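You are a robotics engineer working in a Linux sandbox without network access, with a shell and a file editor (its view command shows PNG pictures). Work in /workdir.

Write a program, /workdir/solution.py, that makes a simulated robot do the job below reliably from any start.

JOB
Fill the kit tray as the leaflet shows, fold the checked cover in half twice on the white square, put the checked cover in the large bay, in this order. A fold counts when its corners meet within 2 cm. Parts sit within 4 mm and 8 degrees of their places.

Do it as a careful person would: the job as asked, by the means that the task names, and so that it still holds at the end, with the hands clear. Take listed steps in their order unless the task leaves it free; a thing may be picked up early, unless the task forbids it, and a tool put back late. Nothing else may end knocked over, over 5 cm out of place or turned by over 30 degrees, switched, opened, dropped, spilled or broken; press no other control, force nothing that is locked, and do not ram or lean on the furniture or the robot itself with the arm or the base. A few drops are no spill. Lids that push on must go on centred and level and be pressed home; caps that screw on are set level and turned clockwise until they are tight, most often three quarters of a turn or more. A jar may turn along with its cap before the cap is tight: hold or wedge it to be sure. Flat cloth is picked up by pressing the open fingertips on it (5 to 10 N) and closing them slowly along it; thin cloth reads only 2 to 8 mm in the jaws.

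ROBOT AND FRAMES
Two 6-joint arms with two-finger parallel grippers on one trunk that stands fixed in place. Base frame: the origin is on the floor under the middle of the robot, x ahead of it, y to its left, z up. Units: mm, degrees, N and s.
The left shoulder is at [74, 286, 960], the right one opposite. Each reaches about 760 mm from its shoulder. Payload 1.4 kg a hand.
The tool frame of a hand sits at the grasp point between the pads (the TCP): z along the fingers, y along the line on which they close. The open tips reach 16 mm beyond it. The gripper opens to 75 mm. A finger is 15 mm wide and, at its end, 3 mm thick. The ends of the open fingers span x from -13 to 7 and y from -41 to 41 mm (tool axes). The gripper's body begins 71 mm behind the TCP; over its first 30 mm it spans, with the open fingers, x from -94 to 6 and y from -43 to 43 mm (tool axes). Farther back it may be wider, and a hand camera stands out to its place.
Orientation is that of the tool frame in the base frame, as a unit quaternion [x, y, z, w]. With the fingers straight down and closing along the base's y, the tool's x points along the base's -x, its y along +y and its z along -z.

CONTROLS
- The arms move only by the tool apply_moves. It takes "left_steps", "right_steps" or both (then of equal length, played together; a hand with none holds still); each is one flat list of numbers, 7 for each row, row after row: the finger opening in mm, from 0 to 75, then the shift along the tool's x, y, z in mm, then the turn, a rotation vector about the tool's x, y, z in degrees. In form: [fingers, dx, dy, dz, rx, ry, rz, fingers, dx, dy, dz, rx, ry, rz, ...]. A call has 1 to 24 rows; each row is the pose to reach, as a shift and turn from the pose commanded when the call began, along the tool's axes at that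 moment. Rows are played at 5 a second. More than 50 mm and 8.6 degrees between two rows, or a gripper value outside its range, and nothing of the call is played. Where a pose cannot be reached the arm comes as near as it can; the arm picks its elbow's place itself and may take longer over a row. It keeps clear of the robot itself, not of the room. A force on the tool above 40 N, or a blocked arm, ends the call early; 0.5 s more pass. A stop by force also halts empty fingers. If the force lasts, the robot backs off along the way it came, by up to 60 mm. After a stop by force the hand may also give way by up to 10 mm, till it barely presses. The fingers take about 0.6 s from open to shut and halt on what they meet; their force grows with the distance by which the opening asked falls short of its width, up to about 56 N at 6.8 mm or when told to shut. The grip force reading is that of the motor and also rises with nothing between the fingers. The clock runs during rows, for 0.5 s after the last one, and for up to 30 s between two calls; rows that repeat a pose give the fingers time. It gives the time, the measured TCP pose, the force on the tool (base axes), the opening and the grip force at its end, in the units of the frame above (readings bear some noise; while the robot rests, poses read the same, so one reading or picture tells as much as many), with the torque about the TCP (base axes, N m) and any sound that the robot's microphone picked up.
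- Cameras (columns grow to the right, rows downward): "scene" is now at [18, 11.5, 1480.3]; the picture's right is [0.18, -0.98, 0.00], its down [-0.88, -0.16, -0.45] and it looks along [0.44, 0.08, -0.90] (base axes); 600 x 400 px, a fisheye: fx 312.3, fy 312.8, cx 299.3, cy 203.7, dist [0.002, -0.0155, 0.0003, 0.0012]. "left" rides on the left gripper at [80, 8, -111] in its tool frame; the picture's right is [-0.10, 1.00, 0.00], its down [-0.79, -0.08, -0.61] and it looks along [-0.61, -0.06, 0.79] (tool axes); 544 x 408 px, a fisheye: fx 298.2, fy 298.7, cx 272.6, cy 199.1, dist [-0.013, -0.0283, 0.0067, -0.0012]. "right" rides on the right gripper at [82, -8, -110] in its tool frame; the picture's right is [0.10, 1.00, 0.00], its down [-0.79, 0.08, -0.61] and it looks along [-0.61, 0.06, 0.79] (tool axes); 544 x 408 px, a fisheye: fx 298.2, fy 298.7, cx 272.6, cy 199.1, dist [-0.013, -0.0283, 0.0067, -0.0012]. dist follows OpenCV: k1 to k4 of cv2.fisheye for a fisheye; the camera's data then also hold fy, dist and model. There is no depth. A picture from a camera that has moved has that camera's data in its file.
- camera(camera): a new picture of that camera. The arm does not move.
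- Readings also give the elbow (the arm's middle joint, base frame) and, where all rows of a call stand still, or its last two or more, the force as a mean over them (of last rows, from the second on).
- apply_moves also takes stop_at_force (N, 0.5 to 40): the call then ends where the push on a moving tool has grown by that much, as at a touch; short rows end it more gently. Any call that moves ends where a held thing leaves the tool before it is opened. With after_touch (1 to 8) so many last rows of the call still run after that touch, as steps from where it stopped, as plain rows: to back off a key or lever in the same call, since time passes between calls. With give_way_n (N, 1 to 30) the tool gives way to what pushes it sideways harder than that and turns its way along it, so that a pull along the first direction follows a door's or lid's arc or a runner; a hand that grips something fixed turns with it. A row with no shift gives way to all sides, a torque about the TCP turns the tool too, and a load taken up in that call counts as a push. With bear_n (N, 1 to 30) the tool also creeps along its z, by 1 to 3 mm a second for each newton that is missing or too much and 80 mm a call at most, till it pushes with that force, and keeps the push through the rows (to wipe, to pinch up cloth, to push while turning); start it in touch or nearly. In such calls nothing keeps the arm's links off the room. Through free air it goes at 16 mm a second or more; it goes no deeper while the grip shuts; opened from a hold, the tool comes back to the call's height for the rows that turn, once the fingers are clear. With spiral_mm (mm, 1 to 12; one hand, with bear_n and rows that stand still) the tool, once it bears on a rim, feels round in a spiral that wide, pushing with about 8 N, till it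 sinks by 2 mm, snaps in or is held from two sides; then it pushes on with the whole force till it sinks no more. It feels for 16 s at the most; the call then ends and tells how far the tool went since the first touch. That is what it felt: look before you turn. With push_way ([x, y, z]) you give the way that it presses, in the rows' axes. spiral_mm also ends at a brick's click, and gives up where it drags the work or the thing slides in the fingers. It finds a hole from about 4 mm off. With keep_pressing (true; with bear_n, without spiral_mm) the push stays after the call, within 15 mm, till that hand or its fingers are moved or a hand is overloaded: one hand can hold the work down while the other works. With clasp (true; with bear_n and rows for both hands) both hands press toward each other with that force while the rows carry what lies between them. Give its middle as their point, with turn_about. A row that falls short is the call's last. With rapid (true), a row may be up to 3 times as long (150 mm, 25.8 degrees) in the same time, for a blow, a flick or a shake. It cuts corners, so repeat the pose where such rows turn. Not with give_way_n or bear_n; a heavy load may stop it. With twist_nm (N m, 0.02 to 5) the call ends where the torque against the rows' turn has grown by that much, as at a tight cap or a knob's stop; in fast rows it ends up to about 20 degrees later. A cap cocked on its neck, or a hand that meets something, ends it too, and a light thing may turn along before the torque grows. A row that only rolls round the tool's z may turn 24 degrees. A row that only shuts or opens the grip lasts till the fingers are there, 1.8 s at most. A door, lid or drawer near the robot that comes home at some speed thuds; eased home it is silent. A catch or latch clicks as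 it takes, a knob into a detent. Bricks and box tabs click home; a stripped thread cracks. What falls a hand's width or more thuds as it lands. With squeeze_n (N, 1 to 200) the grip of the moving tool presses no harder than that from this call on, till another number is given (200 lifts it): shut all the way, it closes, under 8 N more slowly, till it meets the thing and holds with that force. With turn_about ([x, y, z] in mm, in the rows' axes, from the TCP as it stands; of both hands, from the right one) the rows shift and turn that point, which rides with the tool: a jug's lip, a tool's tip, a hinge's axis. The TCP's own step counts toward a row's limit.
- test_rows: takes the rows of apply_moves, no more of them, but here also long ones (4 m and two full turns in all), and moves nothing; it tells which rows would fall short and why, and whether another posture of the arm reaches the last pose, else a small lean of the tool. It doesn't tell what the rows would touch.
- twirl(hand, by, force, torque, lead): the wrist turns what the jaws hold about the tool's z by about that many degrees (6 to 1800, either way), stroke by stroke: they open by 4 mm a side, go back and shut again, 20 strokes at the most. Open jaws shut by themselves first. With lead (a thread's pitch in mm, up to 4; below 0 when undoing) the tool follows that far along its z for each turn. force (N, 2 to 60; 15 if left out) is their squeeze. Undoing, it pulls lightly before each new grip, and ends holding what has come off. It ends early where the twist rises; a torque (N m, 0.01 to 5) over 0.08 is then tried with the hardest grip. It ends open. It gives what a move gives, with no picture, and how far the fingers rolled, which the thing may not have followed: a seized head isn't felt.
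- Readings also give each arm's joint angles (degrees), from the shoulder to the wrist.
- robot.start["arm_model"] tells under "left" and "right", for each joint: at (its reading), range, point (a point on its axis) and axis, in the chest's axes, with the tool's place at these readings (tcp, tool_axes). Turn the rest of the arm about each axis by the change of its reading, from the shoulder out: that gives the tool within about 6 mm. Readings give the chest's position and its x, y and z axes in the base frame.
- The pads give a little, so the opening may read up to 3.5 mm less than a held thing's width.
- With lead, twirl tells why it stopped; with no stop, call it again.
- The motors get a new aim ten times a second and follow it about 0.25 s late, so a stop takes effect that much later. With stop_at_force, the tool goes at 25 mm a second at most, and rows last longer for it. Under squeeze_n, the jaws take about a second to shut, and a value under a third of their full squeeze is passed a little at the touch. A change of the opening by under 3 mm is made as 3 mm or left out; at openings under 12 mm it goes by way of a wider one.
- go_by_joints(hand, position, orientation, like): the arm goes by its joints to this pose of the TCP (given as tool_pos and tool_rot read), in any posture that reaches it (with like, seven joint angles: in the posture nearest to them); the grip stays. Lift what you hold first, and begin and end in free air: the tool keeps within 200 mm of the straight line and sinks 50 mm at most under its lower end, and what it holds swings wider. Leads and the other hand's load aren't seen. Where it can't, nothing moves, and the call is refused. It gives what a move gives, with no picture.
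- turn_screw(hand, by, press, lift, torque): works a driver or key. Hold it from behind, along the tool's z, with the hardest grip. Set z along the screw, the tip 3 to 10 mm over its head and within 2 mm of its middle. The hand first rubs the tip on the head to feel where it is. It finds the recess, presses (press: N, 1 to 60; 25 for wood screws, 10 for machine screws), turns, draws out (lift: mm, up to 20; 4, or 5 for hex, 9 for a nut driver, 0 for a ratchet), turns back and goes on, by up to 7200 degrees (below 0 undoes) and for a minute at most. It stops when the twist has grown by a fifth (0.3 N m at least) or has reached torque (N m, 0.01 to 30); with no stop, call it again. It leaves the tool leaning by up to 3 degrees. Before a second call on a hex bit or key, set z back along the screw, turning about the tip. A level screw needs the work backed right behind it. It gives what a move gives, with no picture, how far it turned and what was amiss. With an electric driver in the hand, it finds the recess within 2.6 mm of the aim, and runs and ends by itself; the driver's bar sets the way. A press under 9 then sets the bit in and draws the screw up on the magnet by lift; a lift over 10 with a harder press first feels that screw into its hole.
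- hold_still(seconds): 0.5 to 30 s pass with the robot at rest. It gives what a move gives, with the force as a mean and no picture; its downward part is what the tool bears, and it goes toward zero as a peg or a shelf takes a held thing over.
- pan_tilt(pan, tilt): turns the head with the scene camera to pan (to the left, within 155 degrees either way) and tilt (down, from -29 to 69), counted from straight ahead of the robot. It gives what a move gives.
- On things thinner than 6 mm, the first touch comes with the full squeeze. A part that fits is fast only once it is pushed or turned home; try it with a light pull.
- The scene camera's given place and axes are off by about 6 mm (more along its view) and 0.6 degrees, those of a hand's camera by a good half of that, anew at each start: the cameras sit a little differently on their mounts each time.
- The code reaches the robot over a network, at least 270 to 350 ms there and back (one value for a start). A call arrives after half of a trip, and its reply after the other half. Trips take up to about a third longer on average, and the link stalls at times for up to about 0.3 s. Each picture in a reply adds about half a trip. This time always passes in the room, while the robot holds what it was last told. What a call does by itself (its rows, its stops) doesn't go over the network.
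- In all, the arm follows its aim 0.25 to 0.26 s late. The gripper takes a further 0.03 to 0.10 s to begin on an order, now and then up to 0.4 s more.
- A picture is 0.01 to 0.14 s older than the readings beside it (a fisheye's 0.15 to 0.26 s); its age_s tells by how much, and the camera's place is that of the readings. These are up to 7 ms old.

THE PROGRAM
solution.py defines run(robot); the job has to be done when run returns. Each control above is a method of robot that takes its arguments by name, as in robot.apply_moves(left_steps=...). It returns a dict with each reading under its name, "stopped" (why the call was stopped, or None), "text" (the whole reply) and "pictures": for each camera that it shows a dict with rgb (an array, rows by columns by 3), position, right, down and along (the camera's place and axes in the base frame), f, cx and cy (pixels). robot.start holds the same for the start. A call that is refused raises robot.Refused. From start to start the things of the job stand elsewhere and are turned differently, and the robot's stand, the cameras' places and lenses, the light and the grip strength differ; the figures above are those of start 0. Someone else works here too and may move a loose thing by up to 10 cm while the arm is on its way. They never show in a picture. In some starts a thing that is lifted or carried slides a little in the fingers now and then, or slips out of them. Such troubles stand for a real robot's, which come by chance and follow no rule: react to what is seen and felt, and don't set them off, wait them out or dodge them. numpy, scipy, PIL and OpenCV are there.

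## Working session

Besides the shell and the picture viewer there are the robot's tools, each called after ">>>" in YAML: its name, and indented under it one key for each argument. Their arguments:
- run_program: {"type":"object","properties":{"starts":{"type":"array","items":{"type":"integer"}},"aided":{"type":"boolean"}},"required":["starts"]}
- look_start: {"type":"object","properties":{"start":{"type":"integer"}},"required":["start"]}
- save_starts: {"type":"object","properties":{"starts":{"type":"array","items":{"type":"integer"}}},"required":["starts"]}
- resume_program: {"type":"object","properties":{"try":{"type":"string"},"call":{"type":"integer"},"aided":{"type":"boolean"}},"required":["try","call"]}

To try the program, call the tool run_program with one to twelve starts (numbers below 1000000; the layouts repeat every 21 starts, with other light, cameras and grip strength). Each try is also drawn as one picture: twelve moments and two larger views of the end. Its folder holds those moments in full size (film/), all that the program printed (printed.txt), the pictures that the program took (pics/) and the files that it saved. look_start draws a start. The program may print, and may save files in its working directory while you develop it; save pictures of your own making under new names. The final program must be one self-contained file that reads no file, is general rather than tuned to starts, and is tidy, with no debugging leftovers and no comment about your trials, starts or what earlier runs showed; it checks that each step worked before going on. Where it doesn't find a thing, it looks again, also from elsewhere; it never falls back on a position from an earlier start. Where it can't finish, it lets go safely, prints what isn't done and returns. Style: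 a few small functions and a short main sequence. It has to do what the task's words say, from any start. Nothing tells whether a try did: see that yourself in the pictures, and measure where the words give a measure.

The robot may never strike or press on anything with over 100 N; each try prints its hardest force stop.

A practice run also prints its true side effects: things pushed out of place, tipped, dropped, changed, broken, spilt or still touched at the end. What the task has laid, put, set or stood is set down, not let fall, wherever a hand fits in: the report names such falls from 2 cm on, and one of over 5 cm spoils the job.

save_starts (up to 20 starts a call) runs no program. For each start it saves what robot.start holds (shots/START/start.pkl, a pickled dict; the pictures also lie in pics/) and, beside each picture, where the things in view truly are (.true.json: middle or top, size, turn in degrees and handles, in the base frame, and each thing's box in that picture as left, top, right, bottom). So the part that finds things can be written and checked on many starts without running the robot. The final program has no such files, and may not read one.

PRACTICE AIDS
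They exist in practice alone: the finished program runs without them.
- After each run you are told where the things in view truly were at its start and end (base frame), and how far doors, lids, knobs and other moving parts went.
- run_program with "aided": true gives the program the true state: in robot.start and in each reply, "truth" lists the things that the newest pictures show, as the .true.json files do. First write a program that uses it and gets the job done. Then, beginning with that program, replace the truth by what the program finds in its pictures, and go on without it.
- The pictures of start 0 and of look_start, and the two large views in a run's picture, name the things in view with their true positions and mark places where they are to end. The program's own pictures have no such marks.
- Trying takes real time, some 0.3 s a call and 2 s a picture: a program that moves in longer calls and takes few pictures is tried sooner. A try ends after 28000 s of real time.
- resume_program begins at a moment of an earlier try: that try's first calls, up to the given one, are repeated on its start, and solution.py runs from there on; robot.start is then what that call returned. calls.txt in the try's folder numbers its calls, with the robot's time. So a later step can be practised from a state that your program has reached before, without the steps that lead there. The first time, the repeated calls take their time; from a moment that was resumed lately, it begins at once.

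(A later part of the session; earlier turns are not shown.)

```bash
cd /workdir; cat src/a_geometry.py src/e_arm.py src/d_bench.py src/c_cover.py
```

```text
"""Fill the kit tray, fold the checked cover twice and lay it in the large bay."""
from functools import lru_cache
from itertools import product

import cv2
import numpy as np
from scipy import ndimage
from scipy.optimize import least_squares
from scipy.spatial.distance import cdist
from scipy.spatial.transform import Rotation

TABLE = 740.0
UP = np.array([0.0, 0.0, 1.0])


class Trouble(Exception):
    """A step did not work out."""


class TrayMoved(Trouble):
    """The tray is not where it was."""


# ---------------------------------------------------------------- geometry

def turn(vector):
    return Rotation.from_rotvec(vector, degrees=True).as_matrix()


def turn_of(matrix):
    return Rotation.from_matrix(matrix).as_rotvec(degrees=True)


def about(axis, degrees):
    c, s = np.cos(np.radians(degrees)), np.sin(np.radians(degrees))
    i, j = (axis + 1) % 3, (axis + 2) % 3
    m = np.zeros(np.shape(c) + (3, 3))
    m[..., axis, axis], m[..., i, i], m[..., i, j], m[..., j, i], m[..., j, j] = 1, c, -s, s, c
    return m


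def dot(a, b):
    return (a * b).sum(-1)


def norm(v):
    return np.linalg.norm(v, axis=-1)


def unit(v):
    return v / (norm(v)[..., None] + 1e-12)


def heading(v):
    return np.degrees(np.arctan2(v[..., 1], v[..., 0]))


def wrap(degrees):
    return (degrees + 180) % 360 - 180


def at(xy, height=0.0):
    """The point that lies so high over the table at xy."""
    return np.array([xy[0], xy[1], TABLE + height])


DOWN = np.diag([-1.0, 1.0, -1.0])


def facing(yaw, tilt=0.0):
    """Fingers down, jaws level, the hand's camera looking toward yaw and the tips leaning that way by tilt."""
    return about(2, yaw) @ about(1, -tilt) @ DOWN


# ---------------------------------------------------------------- kinematics

SHOULDER = {'left': np.array([60.0, 300.0, 960.0]), 'right': np.array([60.0, -300.0, 960.0])}
WRIST = np.array([44.0, 0.0, 166.3])
UPPER_ARM, FOREARM = 264.0, np.array([245.0, 0.0, 60.0])
LOWEST = np.array([-115.0, -60.0, 20.0, -85.0, -85.0, -114.0])
HIGHEST = np.array([115.0, 114.0, 165.0, 85.0, 85.0, 114.0])


def links(q):
    """Elbow, wrist and TCP from the shoulder, and the tool's axes, at the joint angles q (or at many such)."""
    yaw, lift, bend, pitch, side, roll = np.moveaxis(q, -1, 0)
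    r = about(2, yaw)
    elbow = 20 * r[..., 0] + (r @ about(1, lift))[..., 2] * UPPER_ARM
    wrist = elbow + r @ about(1, lift + bend - 90) @ FOREARM
    r = r @ about(1, lift + bend + pitch - 180)
    tool = r @ about(0, side) @ about(2, roll) @ DOWN
    return elbow, wrist, wrist - 74 * r[..., 2] + tool @ WRIST, tool


def solve(p, r):
    """The joint angles that put the TCP at p from the shoulder; a straight arm where it is too far."""
    w = p - r @ WRIST
    yaw = heading(w)
    m = about(2, -yaw) @ r @ DOWN
    pitch, side, roll = np.degrees([np.arctan2(m[..., 0, 2], m[..., 2, 2]), -np.arcsin(np.clip(m[..., 1, 2], -1, 1)),
                                    np.arctan2(m[..., 1, 0], m[..., 1, 1])])
    out, up = norm(w[..., :2]) - 20 + 74 * np.sin(np.radians(pitch)), w[..., 2] + 74 * np.cos(np.radians(pitch))
    fore = norm(FOREARM)
    bend = np.arccos(np.clip((out ** 2 + up ** 2 - UPPER_ARM ** 2 - fore ** 2) / (2 * UPPER_ARM * fore), -1, 1))
    lift = np.degrees(np.arctan2(out, up) - np.arctan2(fore * np.sin(bend), UPPER_ARM + fore * np.cos(bend)))
    elbow = np.degrees(bend + np.arctan2(FOREARM[2], FOREARM[0]))
    return np.stack([yaw, lift, elbow, pitch + 180 - lift - elbow, side, roll], -1)


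def in_range(q, margin=0.0):
    return ((q > LOWEST + margin) & (q < HIGHEST - margin)).all(-1)


# ---------------------------------------------------------------- the arms

SLACK = np.array([0.145, 0.055, 0.015, 0.03, 0.06, 0.05])
STIFFNESS = np.array([1.25, 1.25, 1.25, 0.18, 0.18, 0.18])  # N m per degree
# Joint offsets, shoulder shift, shoulder lean, sag and the camera's turn on its mount: as is usual, and how unsure.
USUAL_ERRORS = np.array([0] * 9 + [-0.1, -0.9] + [0.6] * 4 + [0] * 3, float)
ERROR_SPREAD = np.array([1, 1, 1, 3.5, 3.5, 3.5] + [15, 12, 5] + [0.35, 0.5] + [0.2] * 4 + [0.3] * 3)


def sag(q, errors):
    """How far each link truly stands from its motor's angle."""
    elbow, wrist, p, r = links(q)
    out = unit(wrist * [1, 1, 0])
    hand = p + r @ [-44, 0, -90]
    pitched = about(2, q[..., 0]) @ about(1, q[..., 1:4].sum(-1) - 180)
    arm = hand - wrist + 74 * pitched[..., 2]
    load = np.zeros(q.shape)
    load[..., 1] = dot(0.25 * elbow + 0.4 * wrist + 0.35 * hand, out) / 400
    load[..., 2] = dot(0.55 * wrist + 0.45 * hand - elbow, out) / 300
    load[..., 3] = dot(hand - wrist, out) / 100
    load[..., 4] = (arm[..., 0] * pitched[..., 1, 0] - arm[..., 1] * pitched[..., 0, 0]) / 100
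    return errors[:6] + load * [0, *errors[11:15], 0]


def strain(q, force):
    """How far beyond q the soft joints have to be aimed for the fingertips to push with this force."""
    _, _, p, r = links(q + np.degrees(0.001) * np.eye(7, 6))
    tips = p + 15 * r[..., 2]
    return (tips[:6] - tips[6]) @ force / STIFFNESS


class Arm:
    """One arm. q holds its joint angles as read; poses are true ones, by the calibration in errors and mount."""

    def __init__(self, robot, side, bench):
        self.robot, self.side, self.bench, self.base = robot, side, bench, SHOULDER[side]
        bench.arms.append(self)
        self.load = np.zeros((0, 4))
        self.errors = USUAL_ERRORS.copy()
        self.lag = np.zeros((2, 6))
        self.opening, self.q, self.unsure = 75.0, None, True
        self.read(robot.start)
        self.sent = p, r = links(self.q)[2:]
        view = View(robot.start['pictures'][side])
        self.mount = (view.p - self.base - p) @ r, r.T @ view.r

    def read(self, reply):
        self.reply = reply
        motors = solve(np.array(reply[self.side + '_tool_pos']) - self.base,
                       Rotation.from_quat(reply[self.side + '_tool_rot']).as_matrix())
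        self.q = motors if self.q is None else np.clip(self.q, motors - SLACK, motors + SLACK)
        self.width = reply[self.side + '_width']
        self.force = np.array(reply[self.side + '_wrist_force'])

    def pose(self, q=None):
        q = self.q if q is None else q
        p, r = links(q + sag(q, self.errors))[2:]
        lean = about(0, self.errors[9]) @ about(1, self.errors[10])
        return p @ lean.T + self.base + self.errors[6:9], lean @ r

    def angles(self, p, r):
        lean = about(0, self.errors[9]) @ about(1, self.errors[10])
        true = solve((p - self.base - self.errors[6:9]) @ lean, lean.T @ r)
        return true - sag(true - sag(true, self.errors), self.errors)

    def camera_pose(self, q=None):
        p, r = self.pose(q)
        return p + r @ self.mount[0], r @ turn(self.errors[15:]) @ self.mount[1]

    def look(self):
        view = View(self.robot.camera(camera=self.side)['pictures'][self.side])
        (view.p, view.r), (p, r) = self.camera_pose(), self.pose()
        for side in (1, -1):
            view.clear &= ~grow(covered(view, p + finger(self.width + 1.5, side, (15.5, -13, -37)) @ r.T), 2)
        return view

    def line(self, p, r, step=40.0, count=None):
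        p0, r0 = self.pose()
        spin = turn_of(r0.T @ r)
        n = count or int(max(1, np.ceil(norm(p - p0) / step), np.ceil(norm(spin) / 6)))
        return [(p0 + (p - p0) * k / n, r0 @ turn(spin * k / n)) for k in range(1, n + 1)]

    def friction(self, q, way):
        """How far ahead of q each joint has to be aimed to move that way."""
        reach = norm(links(q)[2][:2])
        half = np.array([0.4, 0.42 + 0.00225 * reach, 0.87, 0.82, 0.82, 0.79])
        learnt = np.where(way > 0, self.lag[0], np.where(way < 0, self.lag[1], self.lag.mean(0)))
        return way * (half + SLACK) - [0, 0.15, 0.25, 0, 0, 0] + learnt

    def aims(self, path):
        """The joint angles to command so that the joints, which stick, follow the path."""
        held, ways = self.q, []
        for q in path:
            ways.append(np.sign(q - held) * (abs(q - held) > 0.12))
            held = np.where(ways[-1] != 0, q, held)
        for order in (1, -1):
            last = np.zeros(6)
            for way in ways[::order]:
                last = way[:] = np.where(way != 0, way, last)
        self.way = ways[-1]
        return [q + self.friction(q, way) for q, way in zip(path, ways)]

    def follow(self, path, opening=None, rest=1, learn=True, **options):
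        aims = self.aims(path)
        play({self: aims + aims[-1:] * rest}, {self: opening}, **options)
        if learn:
            miss = np.clip(path[-1] - self.q, -0.8, 0.8)
            self.lag[0] += 0.4 * miss * (self.way > 0)
            self.lag[1] += 0.4 * miss * (self.way < 0)

    def move(self, p, r, step=40.0, **options):
        self.follow([self.angles(*pose) for pose in self.line(p, r, step)], **options)

    def nudge(self, path, opening=None, rest=2):
        """Follow a short path so that the joints which stay, or go on the same way, keep their strain."""
        aim, step = solve(*self.sent), path[-1] - self.q
        way = np.sign(step) * (abs(step) > 0.06)
        fresh = self.friction(self.q, way) - 0.1 * way
        pull = np.where(way * (aim - self.q - fresh) > -0.3, aim - self.q, fresh)
        ramp = np.linspace(aim, self.q + pull, int(abs(self.q + pull - aim).max() / 0.4) + 2)[1:]
        play({self: [*ramp, *(q + pull for q in path + path[-1:] * rest)]}, {self: opening})

    def shift(self, by, step=2.0):
        p, r = self.pose()
        qs = self.angles(p + np.linspace(0, 1, int(norm(by) / step) + 2)[:, None] * by, r)
        self.nudge(list(qs[1:] - qs[0] + self.q))

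    def steer(self, point, goal, within=0.5, tries=3):
        """Bring a point of the tool over or under goal by the wrist alone, which makes the finest steps."""
        for _ in range(tries):
            p, r = self.pose(self.q + np.eye(3, 6, 3) * [1, 1, 1, 1, 1, 0])
            misses = (p + r @ point - goal) * [1, 1, 0.2]
            if norm(misses[2, :2]) < within:
                break
            turns = np.linalg.lstsq((misses[:2] - misses[2]).T, -misses[2], rcond=None)[0]
            self.nudge([self.q + np.pad(np.clip(turns, -3, 3), (3, 1))])

    def balls(self, q, opening=75.0, true=True):
        """Balls that cover hand and forearm: where they truly are, or where the robot's controller takes them to be."""
        elbow, wrist, p, r = links(q)
        p, r = self.pose(q) if true else (p + self.base, r)
        hand = hand_balls(opening)
        forearm = [(*(self.base + wrist + (elbow - wrist) * k), 45) for k in (0, 0.25, 0.5, 0.75)]
        return np.concatenate([np.column_stack([hand[:, :3] @ r.T + p, hand[:, 3]]), forearm])

    def room(self, q, opening=None, but=None):
        """How far the arm, with its load, stays from the things on the table at the joint angles q."""
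        p, r = self.pose(q)
        load = np.column_stack([self.load[:, :3] @ r.T + p, self.load[:, 3]])
        balls = self.balls(q, self.opening if opening is None else opening)
        return self.bench.clearance(np.concatenate([balls, load]), but)

    def apart(self, q):
        """How far the arm stays from the other one at the joint angles q."""
        return min(gap_between(self.balls(q), arm.balls(arm.q)) for arm in self.bench.arms if arm is not self)

    def reaches(self, q, margin=3.0):
        """Whether the joints can take these angles, clear of the robot's own body."""
        if not in_range(q, margin):
            return False
        x, y, z, radii = self.balls(q, true=False).T
        ledge, shoulder = np.max([x - 172, z - 862, abs(y) - 465], 0), np.hypot(x - 60, abs(y) - 300) - 60
        return bool((np.minimum(ledge, shoulder) > radii).all())

    def raised(self, q):
        """The same hand, higher up and not far out."""
        p, r = self.pose(q)
        out = (p - self.base) * [1, 1, 0]
        p = self.base + unit(out) * np.clip(norm(out), 300, 400) + UP * (max(p[2], TABLE + 190) - self.base[2])
        return np.clip(self.angles(p, r), LOWEST + 5, HIGHEST - 5)

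    def travel(self, q, rest=1, **options):
        """Go to the joint angles q by the shortest of some ways that keeps clear of the things on the table."""
        if self.unsure:
            self.reset_aim()
        up, over = self.raised(self.q), self.raised(q)

        def room(x):
            return min(self.room(x), self.apart(x))
        wanted = min(30, room(self.q) - 2, room(q) - 2)
        ways = []
        for stops in ([q], [over, q], [up, q], [up, over, q]):
            path = [self.q]
            for stop in stops:
                path += list(np.linspace(path[-1], stop, int(abs(stop - path[-1]).max() / 4) + 2)[1:])
            ways.append((min(room(x) - 20 * (not self.reaches(x, -3)) for x in path[1:]), path[1:]))
            if ways[-1][0] >= wanted:
                break
        self.follow(max(ways, key=lambda way: way[0])[1], rest=rest, **options)

    def park(self):
        side = np.sign(self.base[1])
        q = self.angles(np.array([240, 610 * side, 990]), facing(50 * side, 12))
        if abs(q - self.q).max() > 4:
            self.travel(q)

    def settle(self, p, r, within=0.8, tries=4, **options):
        """Move to the pose, and again while the joints stick too far from it."""
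        for _ in range(tries):
            self.move(p, r, rest=2, **options)
            if norm(self.pose()[0] - p) < within or self.reply['stopped']:
                break

    def reset_aim(self):
        """Command the pose that the arm is in, so that it is known again what the next rows count from."""
        self.sent = p, r = links(self.q)[2:]
        self.unsure = False
        try:
            self.read(self.robot.go_by_joints(hand=self.side, position=(p + self.base).tolist(),
                                              orientation=Rotation.from_matrix(r).as_quat().tolist(),
                                              like=list(self.reply[self.side + '_joint angles'])))
        except self.robot.Refused:
            pass


def play(aims, openings, **options):
    """Send the arms' aims, of equal count, as rows; steps that are too long for a row are divided."""
    arms = list(aims)
    rows = {arm: [] for arm in arms}
    last = {arm: arm.sent for arm in arms}
    for k in range(len(aims[arms[0]])):
        goal = {arm: links(aims[arm][k])[2:] for arm in arms}
        spin = {arm: turn_of(last[arm][1].T @ goal[arm][1]) for arm in arms}
        n = int(max(max(norm(goal[arm][0] - last[arm][0]) / 49, norm(spin[arm]) / 8.4) for arm in arms)) + 1
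        for arm in arms:
            opening = openings.get(arm)
            if opening is not None:
                arm.opening = float(opening[min(k, len(opening) - 1)] if np.ndim(opening) else opening)
            p, r = last[arm]
            rows[arm] += [(p + (goal[arm][0] - p) * i / n, r @ turn(spin[arm] * i / n), arm.opening)
                          for i in range(1, n + 1)]
        last = goal
    for first in range(0, len(rows[arms[0]]), 24):
        steps = {}
        for arm in arms:
            p0, r0 = arm.sent
            chunk = rows[arm][first:first + 24]
            steps[arm.side + '_steps'] = [float(x) for p, r, opening in chunk
                                          for x in (opening, *(p - p0) @ r0, *turn_of(r0.T @ r))]
            arm.sent = chunk[-1][:2]
        reply = arms[0].robot.apply_moves(**steps, **options)
        for arm in arms:
            arm.read(reply)
            if reply['stopped']:
                arm.sent, arm.unsure = links(arm.q)[2:], True
            elif arm.side + ' hand out of reach' in reply['text']:
                arm.reset_aim()
        if reply['stopped']:
            break
    return reply


# ---------------------------------------------------------------- keeping clear

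def finger(opening, side, depths=(15.5, 11, 6, 0, -6, -13, -21, -29, -37, -44, -62)):
    """Points on one finger, in the tool's axes."""
    levels, back, thick = np.array([[-62, -44, -37, -13, 15.5], [-94, -94, -46, -28, -8], [20.3, 20.3, 17, 7.4, 2.8]])
    return np.array([(x, side * (opening / 2 + t), z) for z in depths for t in (0, np.interp(z, levels, thick))
                     for x in np.linspace(np.interp(z, levels, back), 7, 4)])


@lru_cache
def hand_balls(opening):
    """Balls (x, y, z, radius) that cover the fingers, the gripper's body and its camera, in the tool's axes."""
    balls = [(*point, 0) for side in (1, -1) for point in finger(opening, side)]
    balls += [(x, y, z, 10) for x in (-84, -60, -30, -4) for y in (-33, 0, 33) for z in (-68, -95)]
    balls += [(x, 0, -130, 14) for x in (15, 38, 61)]
    return np.array(balls + [(-44, 0, -125, 42), (-44, 0, -166, 40), (92, 0, -123, 23)], float)


def gap_between(a, b):
    return (cdist(a[:, :3], b[:, :3]) - a[:, 3:] - b[:, 3]).min()


class Bench:
    """What stands on the table: places (x, y, yaw) of the fixtures, and the parts."""

    def __init__(self, robot):
        self.robot, self.head_error = robot, np.zeros(6)
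        self.tray = self.square = self.leaflet = None
        self.parts, self.arms = kit(), []

    def look(self, park=True):
        """The head's view of the table, with the arms out of its way."""
        for arm in self.arms * park:
            arm.park()
        view = View(self.robot.camera(camera='scene')['pictures']['scene'])
        view.p, view.r = view.p + self.head_error[:3], turn(self.head_error[3:]) @ view.r
        return view

    def survey(self):
        """Look where the tray and the parts stand now."""
        view = self.look()
        self.tray = place_tray(view)
        cover, _ = scan_shape(view, teal(view), ~teal(view), rectangle(150, 150), self.square - [132, 132, 42],
                              self.square + [132, 132, 42], (12, 12, 6))
        self.cover, self.view = placed(rectangle(158, 158), cover), view
        feet = patch(placed(np.array([150, -280, 0]), self.square), 520, 5)
        feet = feet[(feet[:, 0] > self.square[0] - 230) & (feet[:, 0] < self.leaflet[0] + 130)]
        for part in self.parts:
            if part.seated:
                part.foot = self.seat(part)
            elif not self.spot(view, part, feet):
                part.foot = None

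    def spot(self, view, part, feet):
        """Find the part on or near one of feet."""
        pictures = LEAFLET + 0.12 * np.roll(LEAFLET, 2, 0) * [1, -1, 1] - 0.12 * LEAFLET
        usable = ~covered(view, placed(pictures, self.leaflet))
        if 'teal' in part.name:
            usable &= ~covered(view, self.cover)
        feet = self.grounded(feet)
        feet = patch(feet[part.match(view, feet, UP, usable).argmax()], 6, 1.5)
        scores = part.match(view, feet, UP, usable)
        NOTE('spot', None, part=part, score=scores.max(), foot=feet[scores.argmax()])
        if scores.max() < 0.3:
            return False
        foot = feet[scores.argmax()]
        if norm(foot - view.p) < 400:
            foot = part.fit(view, foot, UP, np.diag([4, 4, 1.5, 0.3, 0.3, 0])[:5])[0]
        if part.foot is None or norm(foot - part.foot) > 12:
            part.lettering = None
        part.foot, part.up = foot, UP
        return True

    def grounded(self, points):
        """The points, brought to the level of the table or of the tray's floor."""
        within = (abs((points - at(self.tray)) @ about(2, self.tray[2]))[:, :2] < TRAY_HALF).all(1)
        return np.column_stack([points[:, :2], TABLE + FLOOR * within])

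    def seat(self, part):
        return placed(part.seat, self.tray)

    def posts(self, but):
        """Upright obstacles as rows (x, y of one end, x, y of the other, radius, height)."""
        shapes = [(a, b, 2, WALL_TOP) for a, b in WALLS] + [(c, c, radius + 2, CUP_TOP) for c, radius in CUPS]
        shapes += [(c, c, 5, PEG_TOP) for c in PEGS]
        posts = [(*placed(np.array([*a, 0]), self.tray)[:2], *placed(np.array([*b, 0]), self.tray)[:2], *size)
                 for a, b, *size in shapes]
        return np.array(posts + [part.post() for part in self.parts if part is not but and part.foot is not None], float)

    def clearance(self, balls, but=None):
        """The least room that the balls leave to the table and all on it but one part."""
        points, radii = balls[:, :3] - TABLE * UP, balls[:, 3]
        room = points[:, 2]
        if self.tray is not None:
            posts = self.posts(but)
            offset, span = points[:, None, :2] - posts[:, :2], posts[:, 2:4] - posts[:, :2]
            share = np.clip((offset * span).sum(2) / ((span * span).sum(1) + 1e-9), 0, 1)
            beside, above = norm(offset - share[..., None] * span) - posts[:, 4], points[:, 2:] - posts[:, 5]
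            gaps = np.where((beside > 0) & (above > 0), np.hypot(beside, above), np.maximum(beside, above))
            own = (balls[:, :3] - at(self.leaflet)) @ about(2, self.leaflet[2])
            front = (own - LEAFLET[0]) @ unit(np.cross(LEAFLET[3] - LEAFLET[0], [0, 1, 0]))
            stand = np.max([front, abs(own[:, 1]) - LEAFLET[1, 1], own[:, 2] - LEAFLET[2, 2]], 0)
            room = np.min([room, gaps.min(1), stand - 8], 0)
        return (room - radii).min()


# ---------------------------------------------------------------- finding the cover

def from_above(view, image, middle, half, step, height=2.0):
    """The image as it would show straight from above on a level round middle, and the places of its pixels."""
    offsets = np.arange(-half, half + 0.1, step)
    grid = at(middle, height) + np.stack(np.meshgrid(offsets, offsets, [0], indexing='ij'), -1)[:, :, 0]
    return sample(image.astype(np.float32), view.project(grid)), grid


class Cover:
    """The cover as it lies near middle: its outline, four corners (anticlockwise), sides and how well it fills them."""

    def __init__(self, view, middle):
        shade, grid = from_above(view, -view.red * (abs(view.blue) < 0.35), middle, 400, 1.5)
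        mask = shrink(grow(shade > 0.19, 16), 16)
        contours = cv2.findContours(mask.astype(np.uint8), cv2.RETR_EXTERNAL, cv2.CHAIN_APPROX_NONE)[0]
        if not contours or max(map(cv2.contourArea, contours)) < 3000:
            raise Trouble('the cover is not in sight')
        columns, rows = max(contours, key=cv2.contourArea)[:, 0].T
        self.outline = grid[rows, columns] - 2 * UP
        flat = self.outline[:, :2].astype(np.float32)
        box = np.array([at(xy) for xy in cv2.boxPoints(cv2.minAreaRect(flat))])
        self.middle = box.mean(0)
        box = np.array(sorted(box, key=lambda corner: heading(corner - self.middle)))
        self.sides = np.sort(norm(box[:2] - box[1:3]))
        self.filled = cv2.contourArea(flat) / self.sides.prod()
        self.corners = np.array([self.corner(box[k], box[k - 1], box[k - 3]) for k in range(4)])

    def corner(self, near, before, after):
        """Where the edges meet that run from near the one point toward the other two."""
        axes = unit(np.array([before, after]) - near)
        own = (self.outline - near) @ axes.T
        lines = []
        for along, across in (own.T, own.T[::-1]):
            edge = (along > across + 10) & (along < 75) & (across < 35)
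            lines.append(np.polyfit(along[edge], across[edge], 1) if edge.sum() > 8 else (0, 0))
        (a, b), (c, d) = lines
        return near + np.linalg.solve([[-a, 1], [1, -c]], [b, d]) @ axes

    def folds(self):
        """How often the cover lies neatly folded; None if it lies otherwise."""
        for count, sides in enumerate(((303, 303), (152, 303), (154, 154))):
            if (abs(self.sides - sides) < 25).all() and self.filled > 0.8:
                return count
        return None

    def crossing(self, point, way):
        """Where a line from a point within the cover leaves it."""
        offsets = self.outline - point
        edge = (abs(offsets @ np.cross(UP, way)) < 12) & (offsets @ way > 0)
        return point + way * np.median(offsets[edge] @ way)
```

```bash
cd /workdir; cat src/g_kit.py src/f_calibrate.py; cat dev/t77.py; cat dev/show.py; ls exp dev
```

```text
# ---------------------------------------------------------------- planning the way of a part

PAD = np.array([-1.5, 0.0, 7.0])  # where the axis of a held part crosses the pads
TILTS, YAWS = np.r_[0:48:4, 48:58:2], np.arange(-180, 180, 10)
HOVER = 60.0


def grasp_pose(part, foot, r):
    return foot + part.grip * UP - r @ PAD, r


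def grasp_costs(arm, part, foot, yaws, gap, tilts=TILTS):
    """How awkward it is to hold the part on foot, by tilt and yaw; endless where the arm cannot."""
    p, r = grasp_pose(part, foot, facing(yaws, tilts[:, None]))
    low, high = arm.angles(p, r), arm.angles(p + HOVER * UP, r)
    costs = (low[..., 4] / 40) ** 2 + (low[..., 5] / 90) ** 2 + (42 / low[..., 2]) ** 4 + ((tilts[:, None] - 12) / 25) ** 2
    costs[~(in_range(low, 4) & in_range(high, 2))] = np.inf
    for k in zip(*np.nonzero(costs < np.inf)):
        room = arm.room(low[k], 2 * part.radius + gap, part)
        costs[k] += 12 / (room + 2) if room > -0.5 and arm.reaches(low[k]) else np.inf
    return costs


def stopovers(bench, part):
    """Free spots on the table from which the tray is within easy reach, the handiest first."""
    feet = patch(part.foot, 360, 20)
    bare = sample(table_red(bench.view).astype(np.float32), bench.view.project(feet[:, None] + ring(40, 0, range(0, 360, 30))))
    others = [other.foot for other in bench.parts if other.foot is not None and other is not part]
    feet = feet[(bare.min(1) > 0.5) & (cdist(feet, others).min(1) > 90) & (norm(feet - part.foot) > 70)]
    out = np.min([norm((feet - arm.base)[:, :2]) for arm in bench.arms], 0)
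    return feet[np.argsort(abs(out - 420) + 0.15 * norm(feet - part.foot))]


def plan_transfer(bench, part):
    """The arm, its hand's turn at the part and at the goal, and that goal: the seat if it can be, else a stopover."""
    spin = 0.0 if part.lettering is None else wrap(bench.tray[2] - 90 - part.lettering)
    picks = {arm: grasp_costs(arm, part, part.foot, YAWS, 20) for arm in bench.arms}
    astray = abs(wrap(YAWS - YAWS[:, None])) * (part.lettering is not None)

    def best(foot, penalty, gap):
        plans = [(np.inf,)]
        for arm, pick in picks.items():
            usable = pick.min(1) < np.inf
            if usable.any():
                place = grasp_costs(arm, part, foot, YAWS + spin, gap, TILTS[usable])
                costs = pick[usable, :, None] + place[:, None] + penalty
                tilt, here, there = np.unravel_index(costs.argmin(), costs.shape)
                tilt = TILTS[usable][tilt]
                plans.append((costs.min(), arm, facing(YAWS[here], tilt), facing(YAWS[there] + spin, tilt)))
        return min(plans, key=lambda plan: plan[0])
    cost, *direct = best(bench.seat(part) + 4 * UP, 1000 * astray, 8)
    NOTE('plan', None, part=part, cost=cost, plan=direct)
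    if cost > 12:
        for foot in stopovers(bench, part)[:40]:
            price, *plan = best(foot, astray / 12, 14)
            if price < np.inf:
                return *plan, foot
    if cost > 1000:
        raise Trouble(f'the {part.name} is out of reach')
    return *direct, None


# ---------------------------------------------------------------- moving a part

class Hold:
    """A part in a hand. foot and up are in the tool's axes."""

    def __init__(self, arm, part):
        self.arm, self.part = arm, part
        p, r = arm.pose()
        foot, up = (part.foot - p) @ r, unit(part.up @ r * [1, 0, 1])
        self.foot, self.up, _ = self.fit(arm.look(), foot * [1, 0, 1], up, [0.5, 0.7, 0.3, 0.3, 0.3, 0], (4, 3, 2, 2))
        part.foot = None

    def fit(self, view, foot, up, spread, spans):
        p, r = self.arm.pose()
        foot, up, count = self.part.fit(view, p + r @ foot, r @ up, np.diag(spread) @ np.kron(np.eye(2), r.T), spans)
        return (foot - p) @ r, up @ r, count

    def measure(self):
        """Look whether the part has slid in the hand. Gives the view; raises Trouble if the part is gone."""
        arm, part = self.arm, self.part
        if arm.width < 2 * part.radius - 9:
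            arm.load = arm.load[:0]
            raise Trouble(f'the {part.name} is not in the hand')
        view, (p, r) = arm.look(), arm.pose()
        slips = np.array(list(product(range(-12, 13, 3), range(-30, 10, 3), range(-40, 41, 8))))
        ups = about(1, slips[:, 2]) @ self.up
        feet = self.foot + part.grip * (self.up - ups) + slips[:, :1] * np.cross([0, 1, 0], self.up) + slips[:, 1:2] * self.up
        k = (part.match(view, p + feet @ r.T, ups @ r.T) - norm(slips / [40, 80, 120])).argmax()
        guesses = [(self.foot - slide * self.up, self.up) for slide in (0, 5, 10, 15, 20, -6)] + [(feet[k], ups[k])]
        kept = self.fit(view, self.foot, self.up, [0.02] * 6, (2,))[2]
        slid = max((self.fit(view, *guess, [2, 0.5, 4, 0.3, 1.5, 0], (7, 5, 3, 2, 2)) for guess in guesses),
                   key=lambda fit: fit[2] - 100 * norm(fit[1] - self.up))
        NOTE('held', arm, hold=self, view=view, slid=slid, score=0, kept=kept)
        if slid[2] > 1.15 * kept + 12:
            self.foot, self.up, _ = slid
        arm.load = np.pad(part.shape(self.foot, self.up), ((0, 0), (0, 1)))
        return view

    def pose(self, foot, r, up=UP):
        """The tool's pose, turned about like r, that stands the part on foot."""
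        axis = np.cross(r @ self.up, up)
        r = turn(unit(axis) * np.degrees(np.arctan2(norm(axis), up @ r @ self.up))) @ r
        return foot - r @ self.foot, r

    def where(self):
        p, r = self.arm.pose()
        return p + r @ self.foot, r @ self.up

    def lift(self):
        """Raise the part to the height at which it is carried."""
        (p, r), height = self.arm.pose(), self.where()[0][2] - TABLE
        rises = [rise for rise in (2, 5, 10, 18, 30, 45, HOVER) if height + rise < HOVER + 12]
        if rises:
            trace(self.arm, [(p + rise * UP, r) for rise in rises], rest=3)

    def release(self):
        """Open the fingers a little and draw them up."""
        arm, part, (p, r) = self.arm, self.part, self.arm.pose()
        part.foot, part.up, part.lettering = *self.where(), None
        arm.load = arm.load[:0]
        wide = 2 * part.radius + 8
        arm.follow([arm.q] * 4, wide, learn=False)
        arm.follow([leaning(arm, p + height * UP, r) for height in (2, 6, 12, 20, 30, 45, HOVER)], rest=3, learn=False)


def spot_by_hand(arm, part, reach):
    """Look for the part within reach of its place."""
    view, bench = arm.look(), arm.bench
    NOTE('look', arm, part=part, view=view)
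    if not bench.spot(view, part, patch(part.foot, reach, 4)):
        raise Trouble(f'the {part.name} is not where it was')
    return view


def approach(arm, part, r):
    """Bring the open hand over the part. False if what it sees there calls for a new plan."""
    expected, known, opening = part.foot, part.lettering is not None, min(75.0, 2 * part.radius + 20)
    arm.travel(arm.angles(*grasp_pose(part, part.foot + HOVER * UP - r[:, 2] * [80, 80, 0], r)), opening=opening, rest=3)
    view = spot_by_hand(arm, part, 120)
    if part.labelled and not known:
        part.lettering = read_label(view, part.foot + part.height * UP)
        return False
    return norm(part.foot - expected) < 15


def take(arm, part, r):
    """Come down round the part by sight, grip it and lift it."""
    arm.move(*grasp_pose(part, part.foot + 55 * UP, r), 12, rest=0, learn=False)
    arm.move(*grasp_pose(part, part.foot + 30 * UP, r), 8, rest=3)
    arm.steer(PAD, part.foot + (part.grip + 30) * UP, 1.5)
    for _ in range(4):
        p, r = arm.pose()
        arm.shift((part.foot + part.grip * UP - p - r @ PAD) * UP, 4)
        arm.steer(PAD, part.foot + part.grip * UP, 1.0)
        spot_by_hand(arm, part, 12)
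        p, r = arm.pose()
        if norm(part.foot + part.grip * UP - p - r @ PAD) < 2.5:
            break
    play({arm: [solve(*arm.sent)] * 6}, {arm: 0.0}, squeeze_n=25)
    hold = Hold(arm, part)
    hold.lift()
    hold.measure()
    return hold


def see_seat(arm, part, view, shape):
    """The part's seat and the tray's up, as the hand's camera sees them past the shape."""
    bench, usable = arm.bench, unhidden(view)
    for hidden in [shape] + [other.shape(other.foot, other.up) for other in bench.parts if other.foot is not None]:
        if view.own(hidden)[:, 2].min() > 20:
            usable &= ~covered(view, hidden)
    p, r, share, count = fit_tray(view, view.own(at(bench.tray)), view.r.T @ about(2, bench.tray[2]),
                                  (8, 6, 4, 3, 2, 2), usable, 5.0, 0.7)
    NOTE('tray', arm, share=share, count=count, off=view.p + view.r @ (p + r @ part.seat) - bench.seat(part), up=view.r @ r[:, 2])
    if share < 0.5 or count < 40:
        raise TrayMoved('the tray is not where it was')
    return view.p + view.r @ (p + r @ part.seat), view.r @ r[:, 2]


def insert(hold, r):
    """Bring the part over its seat by sight and lower it there. True if it went home."""
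    arm, part = hold.arm, hold.part
    depth = part.entry - FLOOR

    def sight():
        view = hold.measure()
        seat, up = see_seat(arm, part, view, part.shape(*hold.where()))
        NOTE('off', arm, off=hold.where()[0] - seat, lean=hold.where()[1] - up)
        return seat, up, hold.where()[0] - seat
    arm.travel(leaning(arm, *hold.pose(arm.bench.seat(part) + 70 * UP, r)), rest=3)
    seat, up, off = sight()
    arm.move(*hold.pose(seat + (depth + 10) * up, r, up), 7, rest=3)
    for aside in np.outer((0, 0, 1.5, -1.5), np.cross(r[:, 1], UP)):
        for _ in range(4):
            arm.steer(hold.foot, seat + aside + (depth + 6) * up, 0.4)
            rise = (seat + (depth + 3) * up - hold.where()[0])[2]
            if abs(rise) > 1.5:
                arm.shift(rise * up)
                arm.steer(hold.foot, seat + aside + (depth + 3) * up, 0.4)
            seat, up, off = sight()
            if norm((off - aside)[:2]) < 0.7:
                break
        arm.shift((1 - off[2]) * up)
        seat, up, off = sight()
        if off[2] < depth / 2:
            return True
    return False


def set_down(hold, foot, r):
    arm = hold.arm
    hold.lift()
    arm.travel(leaning(arm, *hold.pose(foot + HOVER * UP, r)), rest=3)
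    hold.measure()
    arm.move(*hold.pose(foot + 10 * UP, r), 8, rest=3)
    arm.shift((foot - 2 * UP - hold.where()[0]) * UP)


def check_seat(arm, part):
    """Look whether the part, just let go, stands in its seat."""
    view = arm.look()
    seat, up = see_seat(arm, part, view, part.shape(part.foot, part.up))
    score = part.match(view, patch(seat, 3, 1.5)).max()
    foot, _, count = part.fit(view, seat, up, np.diag([1, 1, 6, 0.5, 0.5, 0])[:5])
    if part.labelled:
        part.lettering = read_label(view, foot + part.height * up)
    askew = part.labelled and abs(wrap(arm.bench.tray[2] - 90 - part.lettering)) > 5
    NOTE('check', arm, view=view, part=part, score=score, off=foot - seat, count=count, seat=seat)
    part.seated = score > 0.2 and norm(foot - seat) < 5 and not askew


def transfer(bench, part):
    """Take the part to its seat, or a step toward it."""
    for _ in range(4):
        arm, here, there, stopover = plan_transfer(bench, part)
        for other in bench.arms:
            if other is not arm:
                other.park()
        if approach(arm, part, here):
            break
    else:
        return
    origin = part.foot
    hold = take(arm, part, here)
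    try:
        home = stopover is None and insert(hold, there)
    except TrayMoved:
        home = False
    if not home:
        set_down(hold, *((origin, here) if stopover is None else (stopover, there)))
    hold.release()
    NOTE('released', arm, part=part, home=home)
    if home:
        check_seat(arm, part)


def fill_tray(bench):
    for part in bench.parts:
        NOTE('part', bench, part=part)
        for _ in range(8):
            if part.seated:
                break
            try:
                bench.survey()
                if part.foot is None:
                    raise Trouble(f'the {part.name} is not in sight')
                transfer(bench, part)
            except Trouble as trouble:
                print(f'{trouble}; looking again')
        if not part.seated:
            raise Trouble(f'the {part.name} could not be seated')


# ---------------------------------------------------------------- calibration

def lookouts(arm, tray, count=9):
    """Joint angles, as unlike as can be, from which the hand's camera sees the tray from a safe height."""
    dice = np.random.default_rng(0)
    options = []
    for _ in range(1500):
        r = facing(dice.uniform(-120, 120), dice.uniform(-10, 35)) @ about(0, dice.uniform(-12, 12))
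        camera = placed(np.array([0, 50, 20]), tray) - r @ [-0.45, 0, 0.89] * dice.uniform(200, 380)
        p = camera - r @ arm.mount[0]
        farthest = tray[0] + (200 if p[1] < tray[1] - 80 else 110)
        if 875 < p[2] < 1050 and 270 < p[0] < farthest and camera[0] > 220 and camera[2] > 905:
            options.append(arm.angles(p, r))
    options = np.array([q for q in options if in_range(q, 12)])
    scaled = options * [2.5, 1, 1, 0.7, 0.7, 0.4]
    chosen = [norm(scaled - scaled.mean(0)).argmin()]
    while len(chosen) < count:
        chosen.append(norm(scaled[:, None] - scaled[chosen]).min(1).argmax())
    route = [chosen.pop(0)]
    while chosen:
        route.append(chosen.pop(norm(options[chosen] - options[route[-1]]).argmin()))
    return options[route]


def fit_errors(arm, sights, tray):
    """Set the arm's errors so that its camera sees the tray where it did. Gives the misses, in mm."""
    def misses(errors):
        arm.errors = errors
        rows = []
        for q, (p, r) in sights:
            camera, axes = arm.camera_pose(q)
            rows.append([*camera + axes @ p - at(tray), *5 * turn_of(axes @ r @ about(2, -tray[2]))])
        return np.array(rows)
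    fit = least_squares(lambda e: np.concatenate([misses(e).ravel() / 0.7, (e - USUAL_ERRORS) / ERROR_SPREAD]),
                        arm.errors, loss='soft_l1', x_scale=ERROR_SPREAD, ftol=1e-4)
    return norm(misses(fit.x))


def calibrate(arm, tray):
    """Learn the arm's errors and its camera's mount from several looks at the tray. True if they agree."""
    sights, shots = [], []
    for q in lookouts(arm, tray):
        arm.travel(q, rest=3)
        view = arm.look()
        shots.append(view.rgb)
        p, r, share, count = search_tray(view, view.own(at(tray)), view.r.T @ about(2, tray[2]), unhidden(view))
        if share > 0.6 and count > 200:
            sights.append((arm.q, (p, r)))
            fit_errors(arm, sights, tray)
    view.light = blur(np.percentile(shots, 75, axis=0).max(2), 0.7)
    mount, share = fit_mount(view, *arm.mount, 75.0)
    if len(sights) < 6 or share < 0.6:
        return False
    arm.mount = mount, arm.mount[1]
    return np.sort(fit_errors(arm, sights, tray))[-2] < 3.5
import sys; sys.path.insert(0,'dev')
from kin import *
for s,x in ((0,365),(1,365),(7,365),(7,400),(2,365),(11,325)):
    b,k=scene(s); L,R=b.arms; way=np.array([0,1.,0]); out=np.array([1.,0,0]); end=b.square[1]-50
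    near=at([x-76,end+20]); p,r=lift_corner(L,near,way,out,26); Lb=L.balls(L.q,4); print(s,b.square[:2],x,'left q',L.q.round())
    for yaw in (-15,0,15):
      row=[]
      for tilt in (-8,0,8,16):
        w=about(2,yaw)@way; hand=rolled(w,60,tilt); g=near+56*out+2*way
        qs=[R.angles(*pad_pose(g+a*w+3*UP,hand,60)) for a in (-44,-30,-15,0)]
        row.append('t%d gap %2.0f j6 %4.0f j4 %3.0f j3 %3.0f rm %2.0f'%(tilt,min(gap_between(Lb,R.balls(q,60)) for q in qs),min(q[5] for q in qs),qs[-1][3],qs[-1][2],min(b.clearance(B[B[:,2]-B[:,3]>TABLE+22]) for B in [R.balls(q,60) for q in qs])))
      print('  yaw',yaw,' | '.join(row))
import sys; sys.path.insert(0,'/workdir/dev')
from lib import *
run=sys.argv[1]; want=sys.argv[2].split(',') if len(sys.argv)>2 else None; cols=int(sys.argv[3]) if len(sys.argv)>3 else 4
ims=[]
for rn in run.split(','):
  for l in load(rn):
    if 'pic' not in l: continue
    name=l['side'][0]+':'+str(l.get('what'))
    if want and not any(name==w or (w.endswith('*') and name.startswith(w[:-1])) for w in want): continue
    rgb=l['pic']['rgb']
    if l['side']=='scene':
        v=View(l['pic']); c=[t for t in l['truth'] if t['name']=='checked cover'] if l.get('truth') else []
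        u=v.project(np.array(c[0]['centre'] if c else [400,200,740.])).astype(int)
        im=cv2.copyMakeBorder(rgb,200,200,200,200,0)[u[1]+140:u[1]+260,u[0]+120:u[0]+280,::-1]
    else: im=rgb[::-1,::-1,::-1][48:,32:512]
    im=cv2.resize(np.ascontiguousarray(im),(400,300),interpolation=cv2.INTER_CUBIC); cv2.putText(im,name,(3,14),0,.5,(0,255,255),1); ims.append(im)
sheet(ims,cols)
dev:
base0.py
build.sh
cam0.py
f2.py
fing.pkl
firsts.pkl
fit0.py
fits12.pkl
full.sh
kin.py
kin_probe.py
kshow.py
layouts.py
lib.py
mont.py
mouth.py
mouth2.py
mouth3.py
mouth4.py
plot.py
show.py
t1.py
t10.py
t11.py
t12.py
t13.py
t14.py
t15.py
t16.py
t17.py
t2.py
t20.py
t21.py
t22.py
t23.py
t24.py
t25.py
t26.py
t27.py
t28.py
t29.py
t3.py
t30.py
t31.py
t32.py
t33.py
t34.py
t35.py
t4.py
t40.py
t41.py
t5.py
t50.py
t51.py
t52.py
t53.py
t54.py
t55.py
t56.py
t57.py
t58.py
t59.py
t6.py
t60.py
t61.py
t7.py
t70.py
t71.py
t72.py
t73.py
t74.py
t75.py
t76.py
t77.py
t8.py
t9.py
trayviews.pkl
trayviews2.pkl
x.sh

exp:
cloth1.py
cloth2.py
cloth3.py
cloth4.py
cloth5.py
clothlib.py
collect.py
common.py
full.py
g1.py
g2.py
g3.py
g4.py
g5.py
g6.py
g7.py
g8.py
g9.py
h1.py
h1lib.py
h2.py
k1.py
k2.py
k3.py
k4.py
k5.py
k6.py
k7.py
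k8.py
k9.py
kitlib.py
m1.py
m2.py
m3.py
p1.py
p2.py
p3.py
probe.py
```

```bash
cd /workdir; for r in $(ls runs | grep -E '^(09[0-9]|10[0-4]|12[89])_'); do echo "== $r"; grep -aE 'peek3|held3|=>|shut3' runs/$r/printed.txt | cut -c1-260; done | tail -70
```

```text
== 090_start2
=> [[22, 15], [30, -8], [-6, -3]] max 36 top 34 open 0.26
== 091_start9
  g3 [[0, 3], [-12, 3], [-2, -3]] max 13 in [5, -2, 4] lvl 3.2  shut3 3.2 corners-tip [[46, 8, 25], [58, -19, -2], [54, -14, -12], [52, -19, -8]] tilt 4  hang3 3.2 corners-tip [[59, 16, 9], [56, -24, 14], [92, -29, -178], [50, -23, 13]]  laid3 3.2 corners-tip 
=> True [[25, 168], [7, 26], [9, 3]] max 171 top 43 open 0.32 in bay [-3, 9, 9]
== 092_start9
  g3 [[0, 3], [-12, 3], [-2, -2]] max 13 in [6, -6, 3] lvl 3.0  shut3 2.5 corners-tip [[47, -1, 13], [48, -17, -5], [52, -11, -12], [40, -15, -12]] tilt 4  hang3 2.5 corners-tip [[51, -5, 7], [48, -20, 4], [85, -41, -191], [40, -19, 4]]  laid3 2.3 corners-tip 
=> True [[26, 179], [12, 20], [13, 7]] max 182 top 44 open 0.31 in bay [-14, 11, 11]
== 093_start1
  g3 [[-2, 4], [-1, 7], [-2, 5]] max 9 in [8, -2, 4] lvl 3.6  shut3 3.7 corners-tip [[32, -9, 14], [34, -14, 3], [27, -15, -12], [28, -18, -3]] tilt 12  hang3 3.7 corners-tip [[27, -1, 16], [30, -9, 11], [76, -16, -200], [27, -12, 8]]  laid3 3.3 corners-tip [[
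=> True [[29, 210], [13, 13], [10, 8]] max 212 top 55 open 0.29 in bay [-17, 17, 15]
== 094_start2
  g3 [[-4, 2], [1, 1], [-1, 1]] max 7 in [5, -4, 3] lvl 1.6  shut3 4.8 corners-tip [[49, -16, 1], [44, -17, -5], [34, -16, -9], [41, -19, -5]] tilt 0  hang3 4.6 corners-tip [[43, -24, 10], [40, -25, -1], [-9, -15, -45], [35, -28, 1]]  laid3 4.8 corners-tip [[5
=> True [[-75, 33], [9, 4], [7, 8]] max 89 top 42 open 0.23 in bay [-13, -5, 12]
== 095_start9
== 096_start1
== 097_start2
== 098_start9
=> [[-3, 4], [-38, -139], [-57, -91]] max 147 top 34 open 0.34
== 099_start1
=> [[44, 97], [-3, 1], [-7, 34]] max 107 top 33 open 0.27
== 100_start2
=> [[-5, 4], [-32, -154], [-71, -122]] max 160 top 52 open 0.32
== 101_start9
== 102_start1
== 103_start2
== 104_start0
== 104_start3
== 128_start7
shut3 2.9 
=> [[-35, 9], [-15, 18], [-22, 3]] max 36 top 47 open 0.23 in bay [[36, 77, 1], [-83, 23, 4], [-59, -67, 2], [80, -68, 1]]
== 129_start7
 [folded@33]peek3 F [0, -2, 0] gap 38 ## 50 stow>take_stack>trace>follow>play stopped in row 7 (right hand): the force on the tool passed its limit at 40 N (the reading []
on3 F [-2, -6, 4] gap 3 shut3 1.8 
=> [[15, -61], [36, -337], [39, -124]] max 339 top 71 open 0.41 in bay [[17, 274, -4], [-105, 230, 27], [10, -62, 9], [53, -63, 1]]
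```

```bash
cd /workdir; ls runs | tail -50 | tr '\n' ' '; for r in $(ls runs | grep -E '^(09[5-9]|10[0-4])_'); do echo "== $r"; cat runs/$r/printed.txt | cut -c1-330; done | tail -70
```

```text
084_start2 085_start9 086_start1 087_start2 088_start9 089_start1 090_start2 091_start9 092_start9 093_start1 094_start2 095_start9 096_start1 097_start2 098_start9 099_start1 100_start2 101_start9 102_start1 103_start2 104_start0 104_start3 105_start0 105_start3 106_start0 107_start0 108_start0 109_start0 110_start9 111_start1 112_start9 113_start1 114_start2 115_start9 116_start1 117_start9 118_start1 119_start2 120_start9 121_start1 122_start2 123_start9 124_start1 125_start2 126_start3 126_start5 126_start7 127_start5 128_start7 129_start7 {'inset': 62, 'in3': 25, 'w': 66}
56.3 53.6 48.6 44.6 
== 096_start1
{'inset': 62, 'in3': 14, 'w': 50}
40.0 38.1 34.4 30.0 
== 097_start2
{'inset': 50, 'in3': 25, 'w': 66}
57.6 52.8 49.0 45.1 
== 098_start9
{'w': 48, 'inset': 58, 'in3': 14, 'f': 26, 'pin': 1}
  pressed 47.5 [60, -14, 2] [[-3, 3, -1], [-1, -2, 5], [-7, 2, 5]]
  shut 22.1 [59, -11, 0] [[-4, 3, -2], [-8, 9, 13], [-26, -1, 12]]
  shut 3.2 [61, -11, 0] [[-2, 3, -1], [-16, 13, 12], [-30, 0, 10]]
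  hang 3.1 [75, -51, -200] [[-3, 5, -1], [-55, 51, 161], [-61, 44, 172]]
=> [[-3, 4], [-38, -139], [-57, -91]] max 147 top 34 open 0.34
== 099_start1
{'w': 64, 'inset': 58, 'in3': 14, 'f': 26, 'pin': 1}
  pressed 63.6 [61, -13, 3] [[-2, 3, -1], [-3, 5, 2], [-4, 6, 8]]
  shut 20.7 [44, -15, -1] [[0, 5, -1], [-3, 6, 4], [-16, 8, 14]]
  shut 4.8 [47, -18, 0] [[-1, 6, -1], [-4, 6, 4], [-23, 8, 14]]
  hang 4.4 [21, -43, -19] [[41, -1, -183], [5, 34, -15], [-2, 30, 0]]
=> [[44, 97], [-3, 1], [-7, 34]] max 107 top 33 open 0.27
== 100_start2
{'w': 56, 'inset': 58, 'in3': 14, 'f': 26, 'pin': 0}
  pressed 55.9 [63, -15, 3] [[-4, 2, -1], [0, 0, 2], [0, -1, 3]]
  shut 22.6 [57, -15, 4] [[-5, 2, -2], [-1, 0, 1], [-14, -2, 3]]
  shut 3.6 [55, -15, 3] [[-5, 3, -1], [-6, 1, 2], [-26, 0, 13]]
  hang 3.6 [66, -41, -201] [[-5, 3, -1], [-50, 26, 160], [-48, 22, 176]]
=> [[-5, 4], [-32, -154], [-71, -122]] max 160 top 52 open 0.32
== 101_start9
{'in3': 30, 'w': 70, 'f': 8}
58.0 [4, 0, 0] [[0, 3, 1], [3, 0, 3], [1, -2, 4], [-4, 2, 10]]
50.4 [4, 1, 0] [[-3, 6, 1], [-7, 1, 3], [-7, -1, 7], [-12, 5, 33]]
44.3 [0, 2, 1] [[-5, 5, 1], [-22, 4, 32], [-34, 5, 42], [-48, 12, 47]]
== 102_start1
{'in3': 30, 'w': 58, 'f': 8}
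46.6 [1, -1, 0] [[-3, 3, 1], [-3, -1, 2], [-6, 4, 5], [-6, 4, 7]]
36.3 [2, -1, 0] [[-10, 4, 1], [-9, 0, 3], [-13, 4, 9], [-13, 2, 12]]
32.2 [-1, -1, 0] [[-7, 4, 1], [-2, 1, 2], [-30, 6, 29], [-36, 3, 37]]
== 103_start2
{'in3': 38, 'w': 64, 'f': 8}
50.6 [5, 1, 0] [[4, 0, 1], [5, -1, 3], [2, -1, 6], [4, -2, 8]]
44.4 [6, 0, 0] [[3, 2, 1], [0, -1, 3], [-2, -1, 7], [0, -2, 9]]
36.5 [1, 0, 1] [[1, 0, 1], [-18, 1, 33], [-30, 3, 41], [-49, -2, 47]]
== 104_start0
Traceback (most recent call last):
  File "solution.py", line 1607, in run
    save_state(robot,bench,'ready',T=T)
    ~~~~~~~~~~^^^^^^^^^^^^^^^^^^^^^^^^^
  File "solution.py", line 1543, in save_state
    pickle.dump(S,open(f'state_{name}.pkl','wb')); print('state',name,'at call',robot.n)
    ~~~~~~~~~~~^^^^^^^^^^^^^^^^^^^^^^^^^^^^^^^^^^
_pickle.PicklingError: Can't pickle <class '<run_path>.Part'>: import of module '<run_path>' failed
== 104_start3
Traceback (most recent call last):
  File "solution.py", line 1607, in run
    save_state(robot,bench,'ready',T=T)
    ~~~~~~~~~~^^^^^^^^^^^^^^^^^^^^^^^^^
  File "solution.py", line 1543, in save_state
    pickle.dump(S,open(f'state_{name}.pkl','wb')); print('state',name,'at call',robot.n)
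    ~~~~~~~~~~~^^^^^^^^^^^^^^^^^^^^^^^^^^^^^^^^^^
_pickle.PicklingError: Can't pickle <class '<run_path>.Part'>: import of module '<run_path>' failed
```

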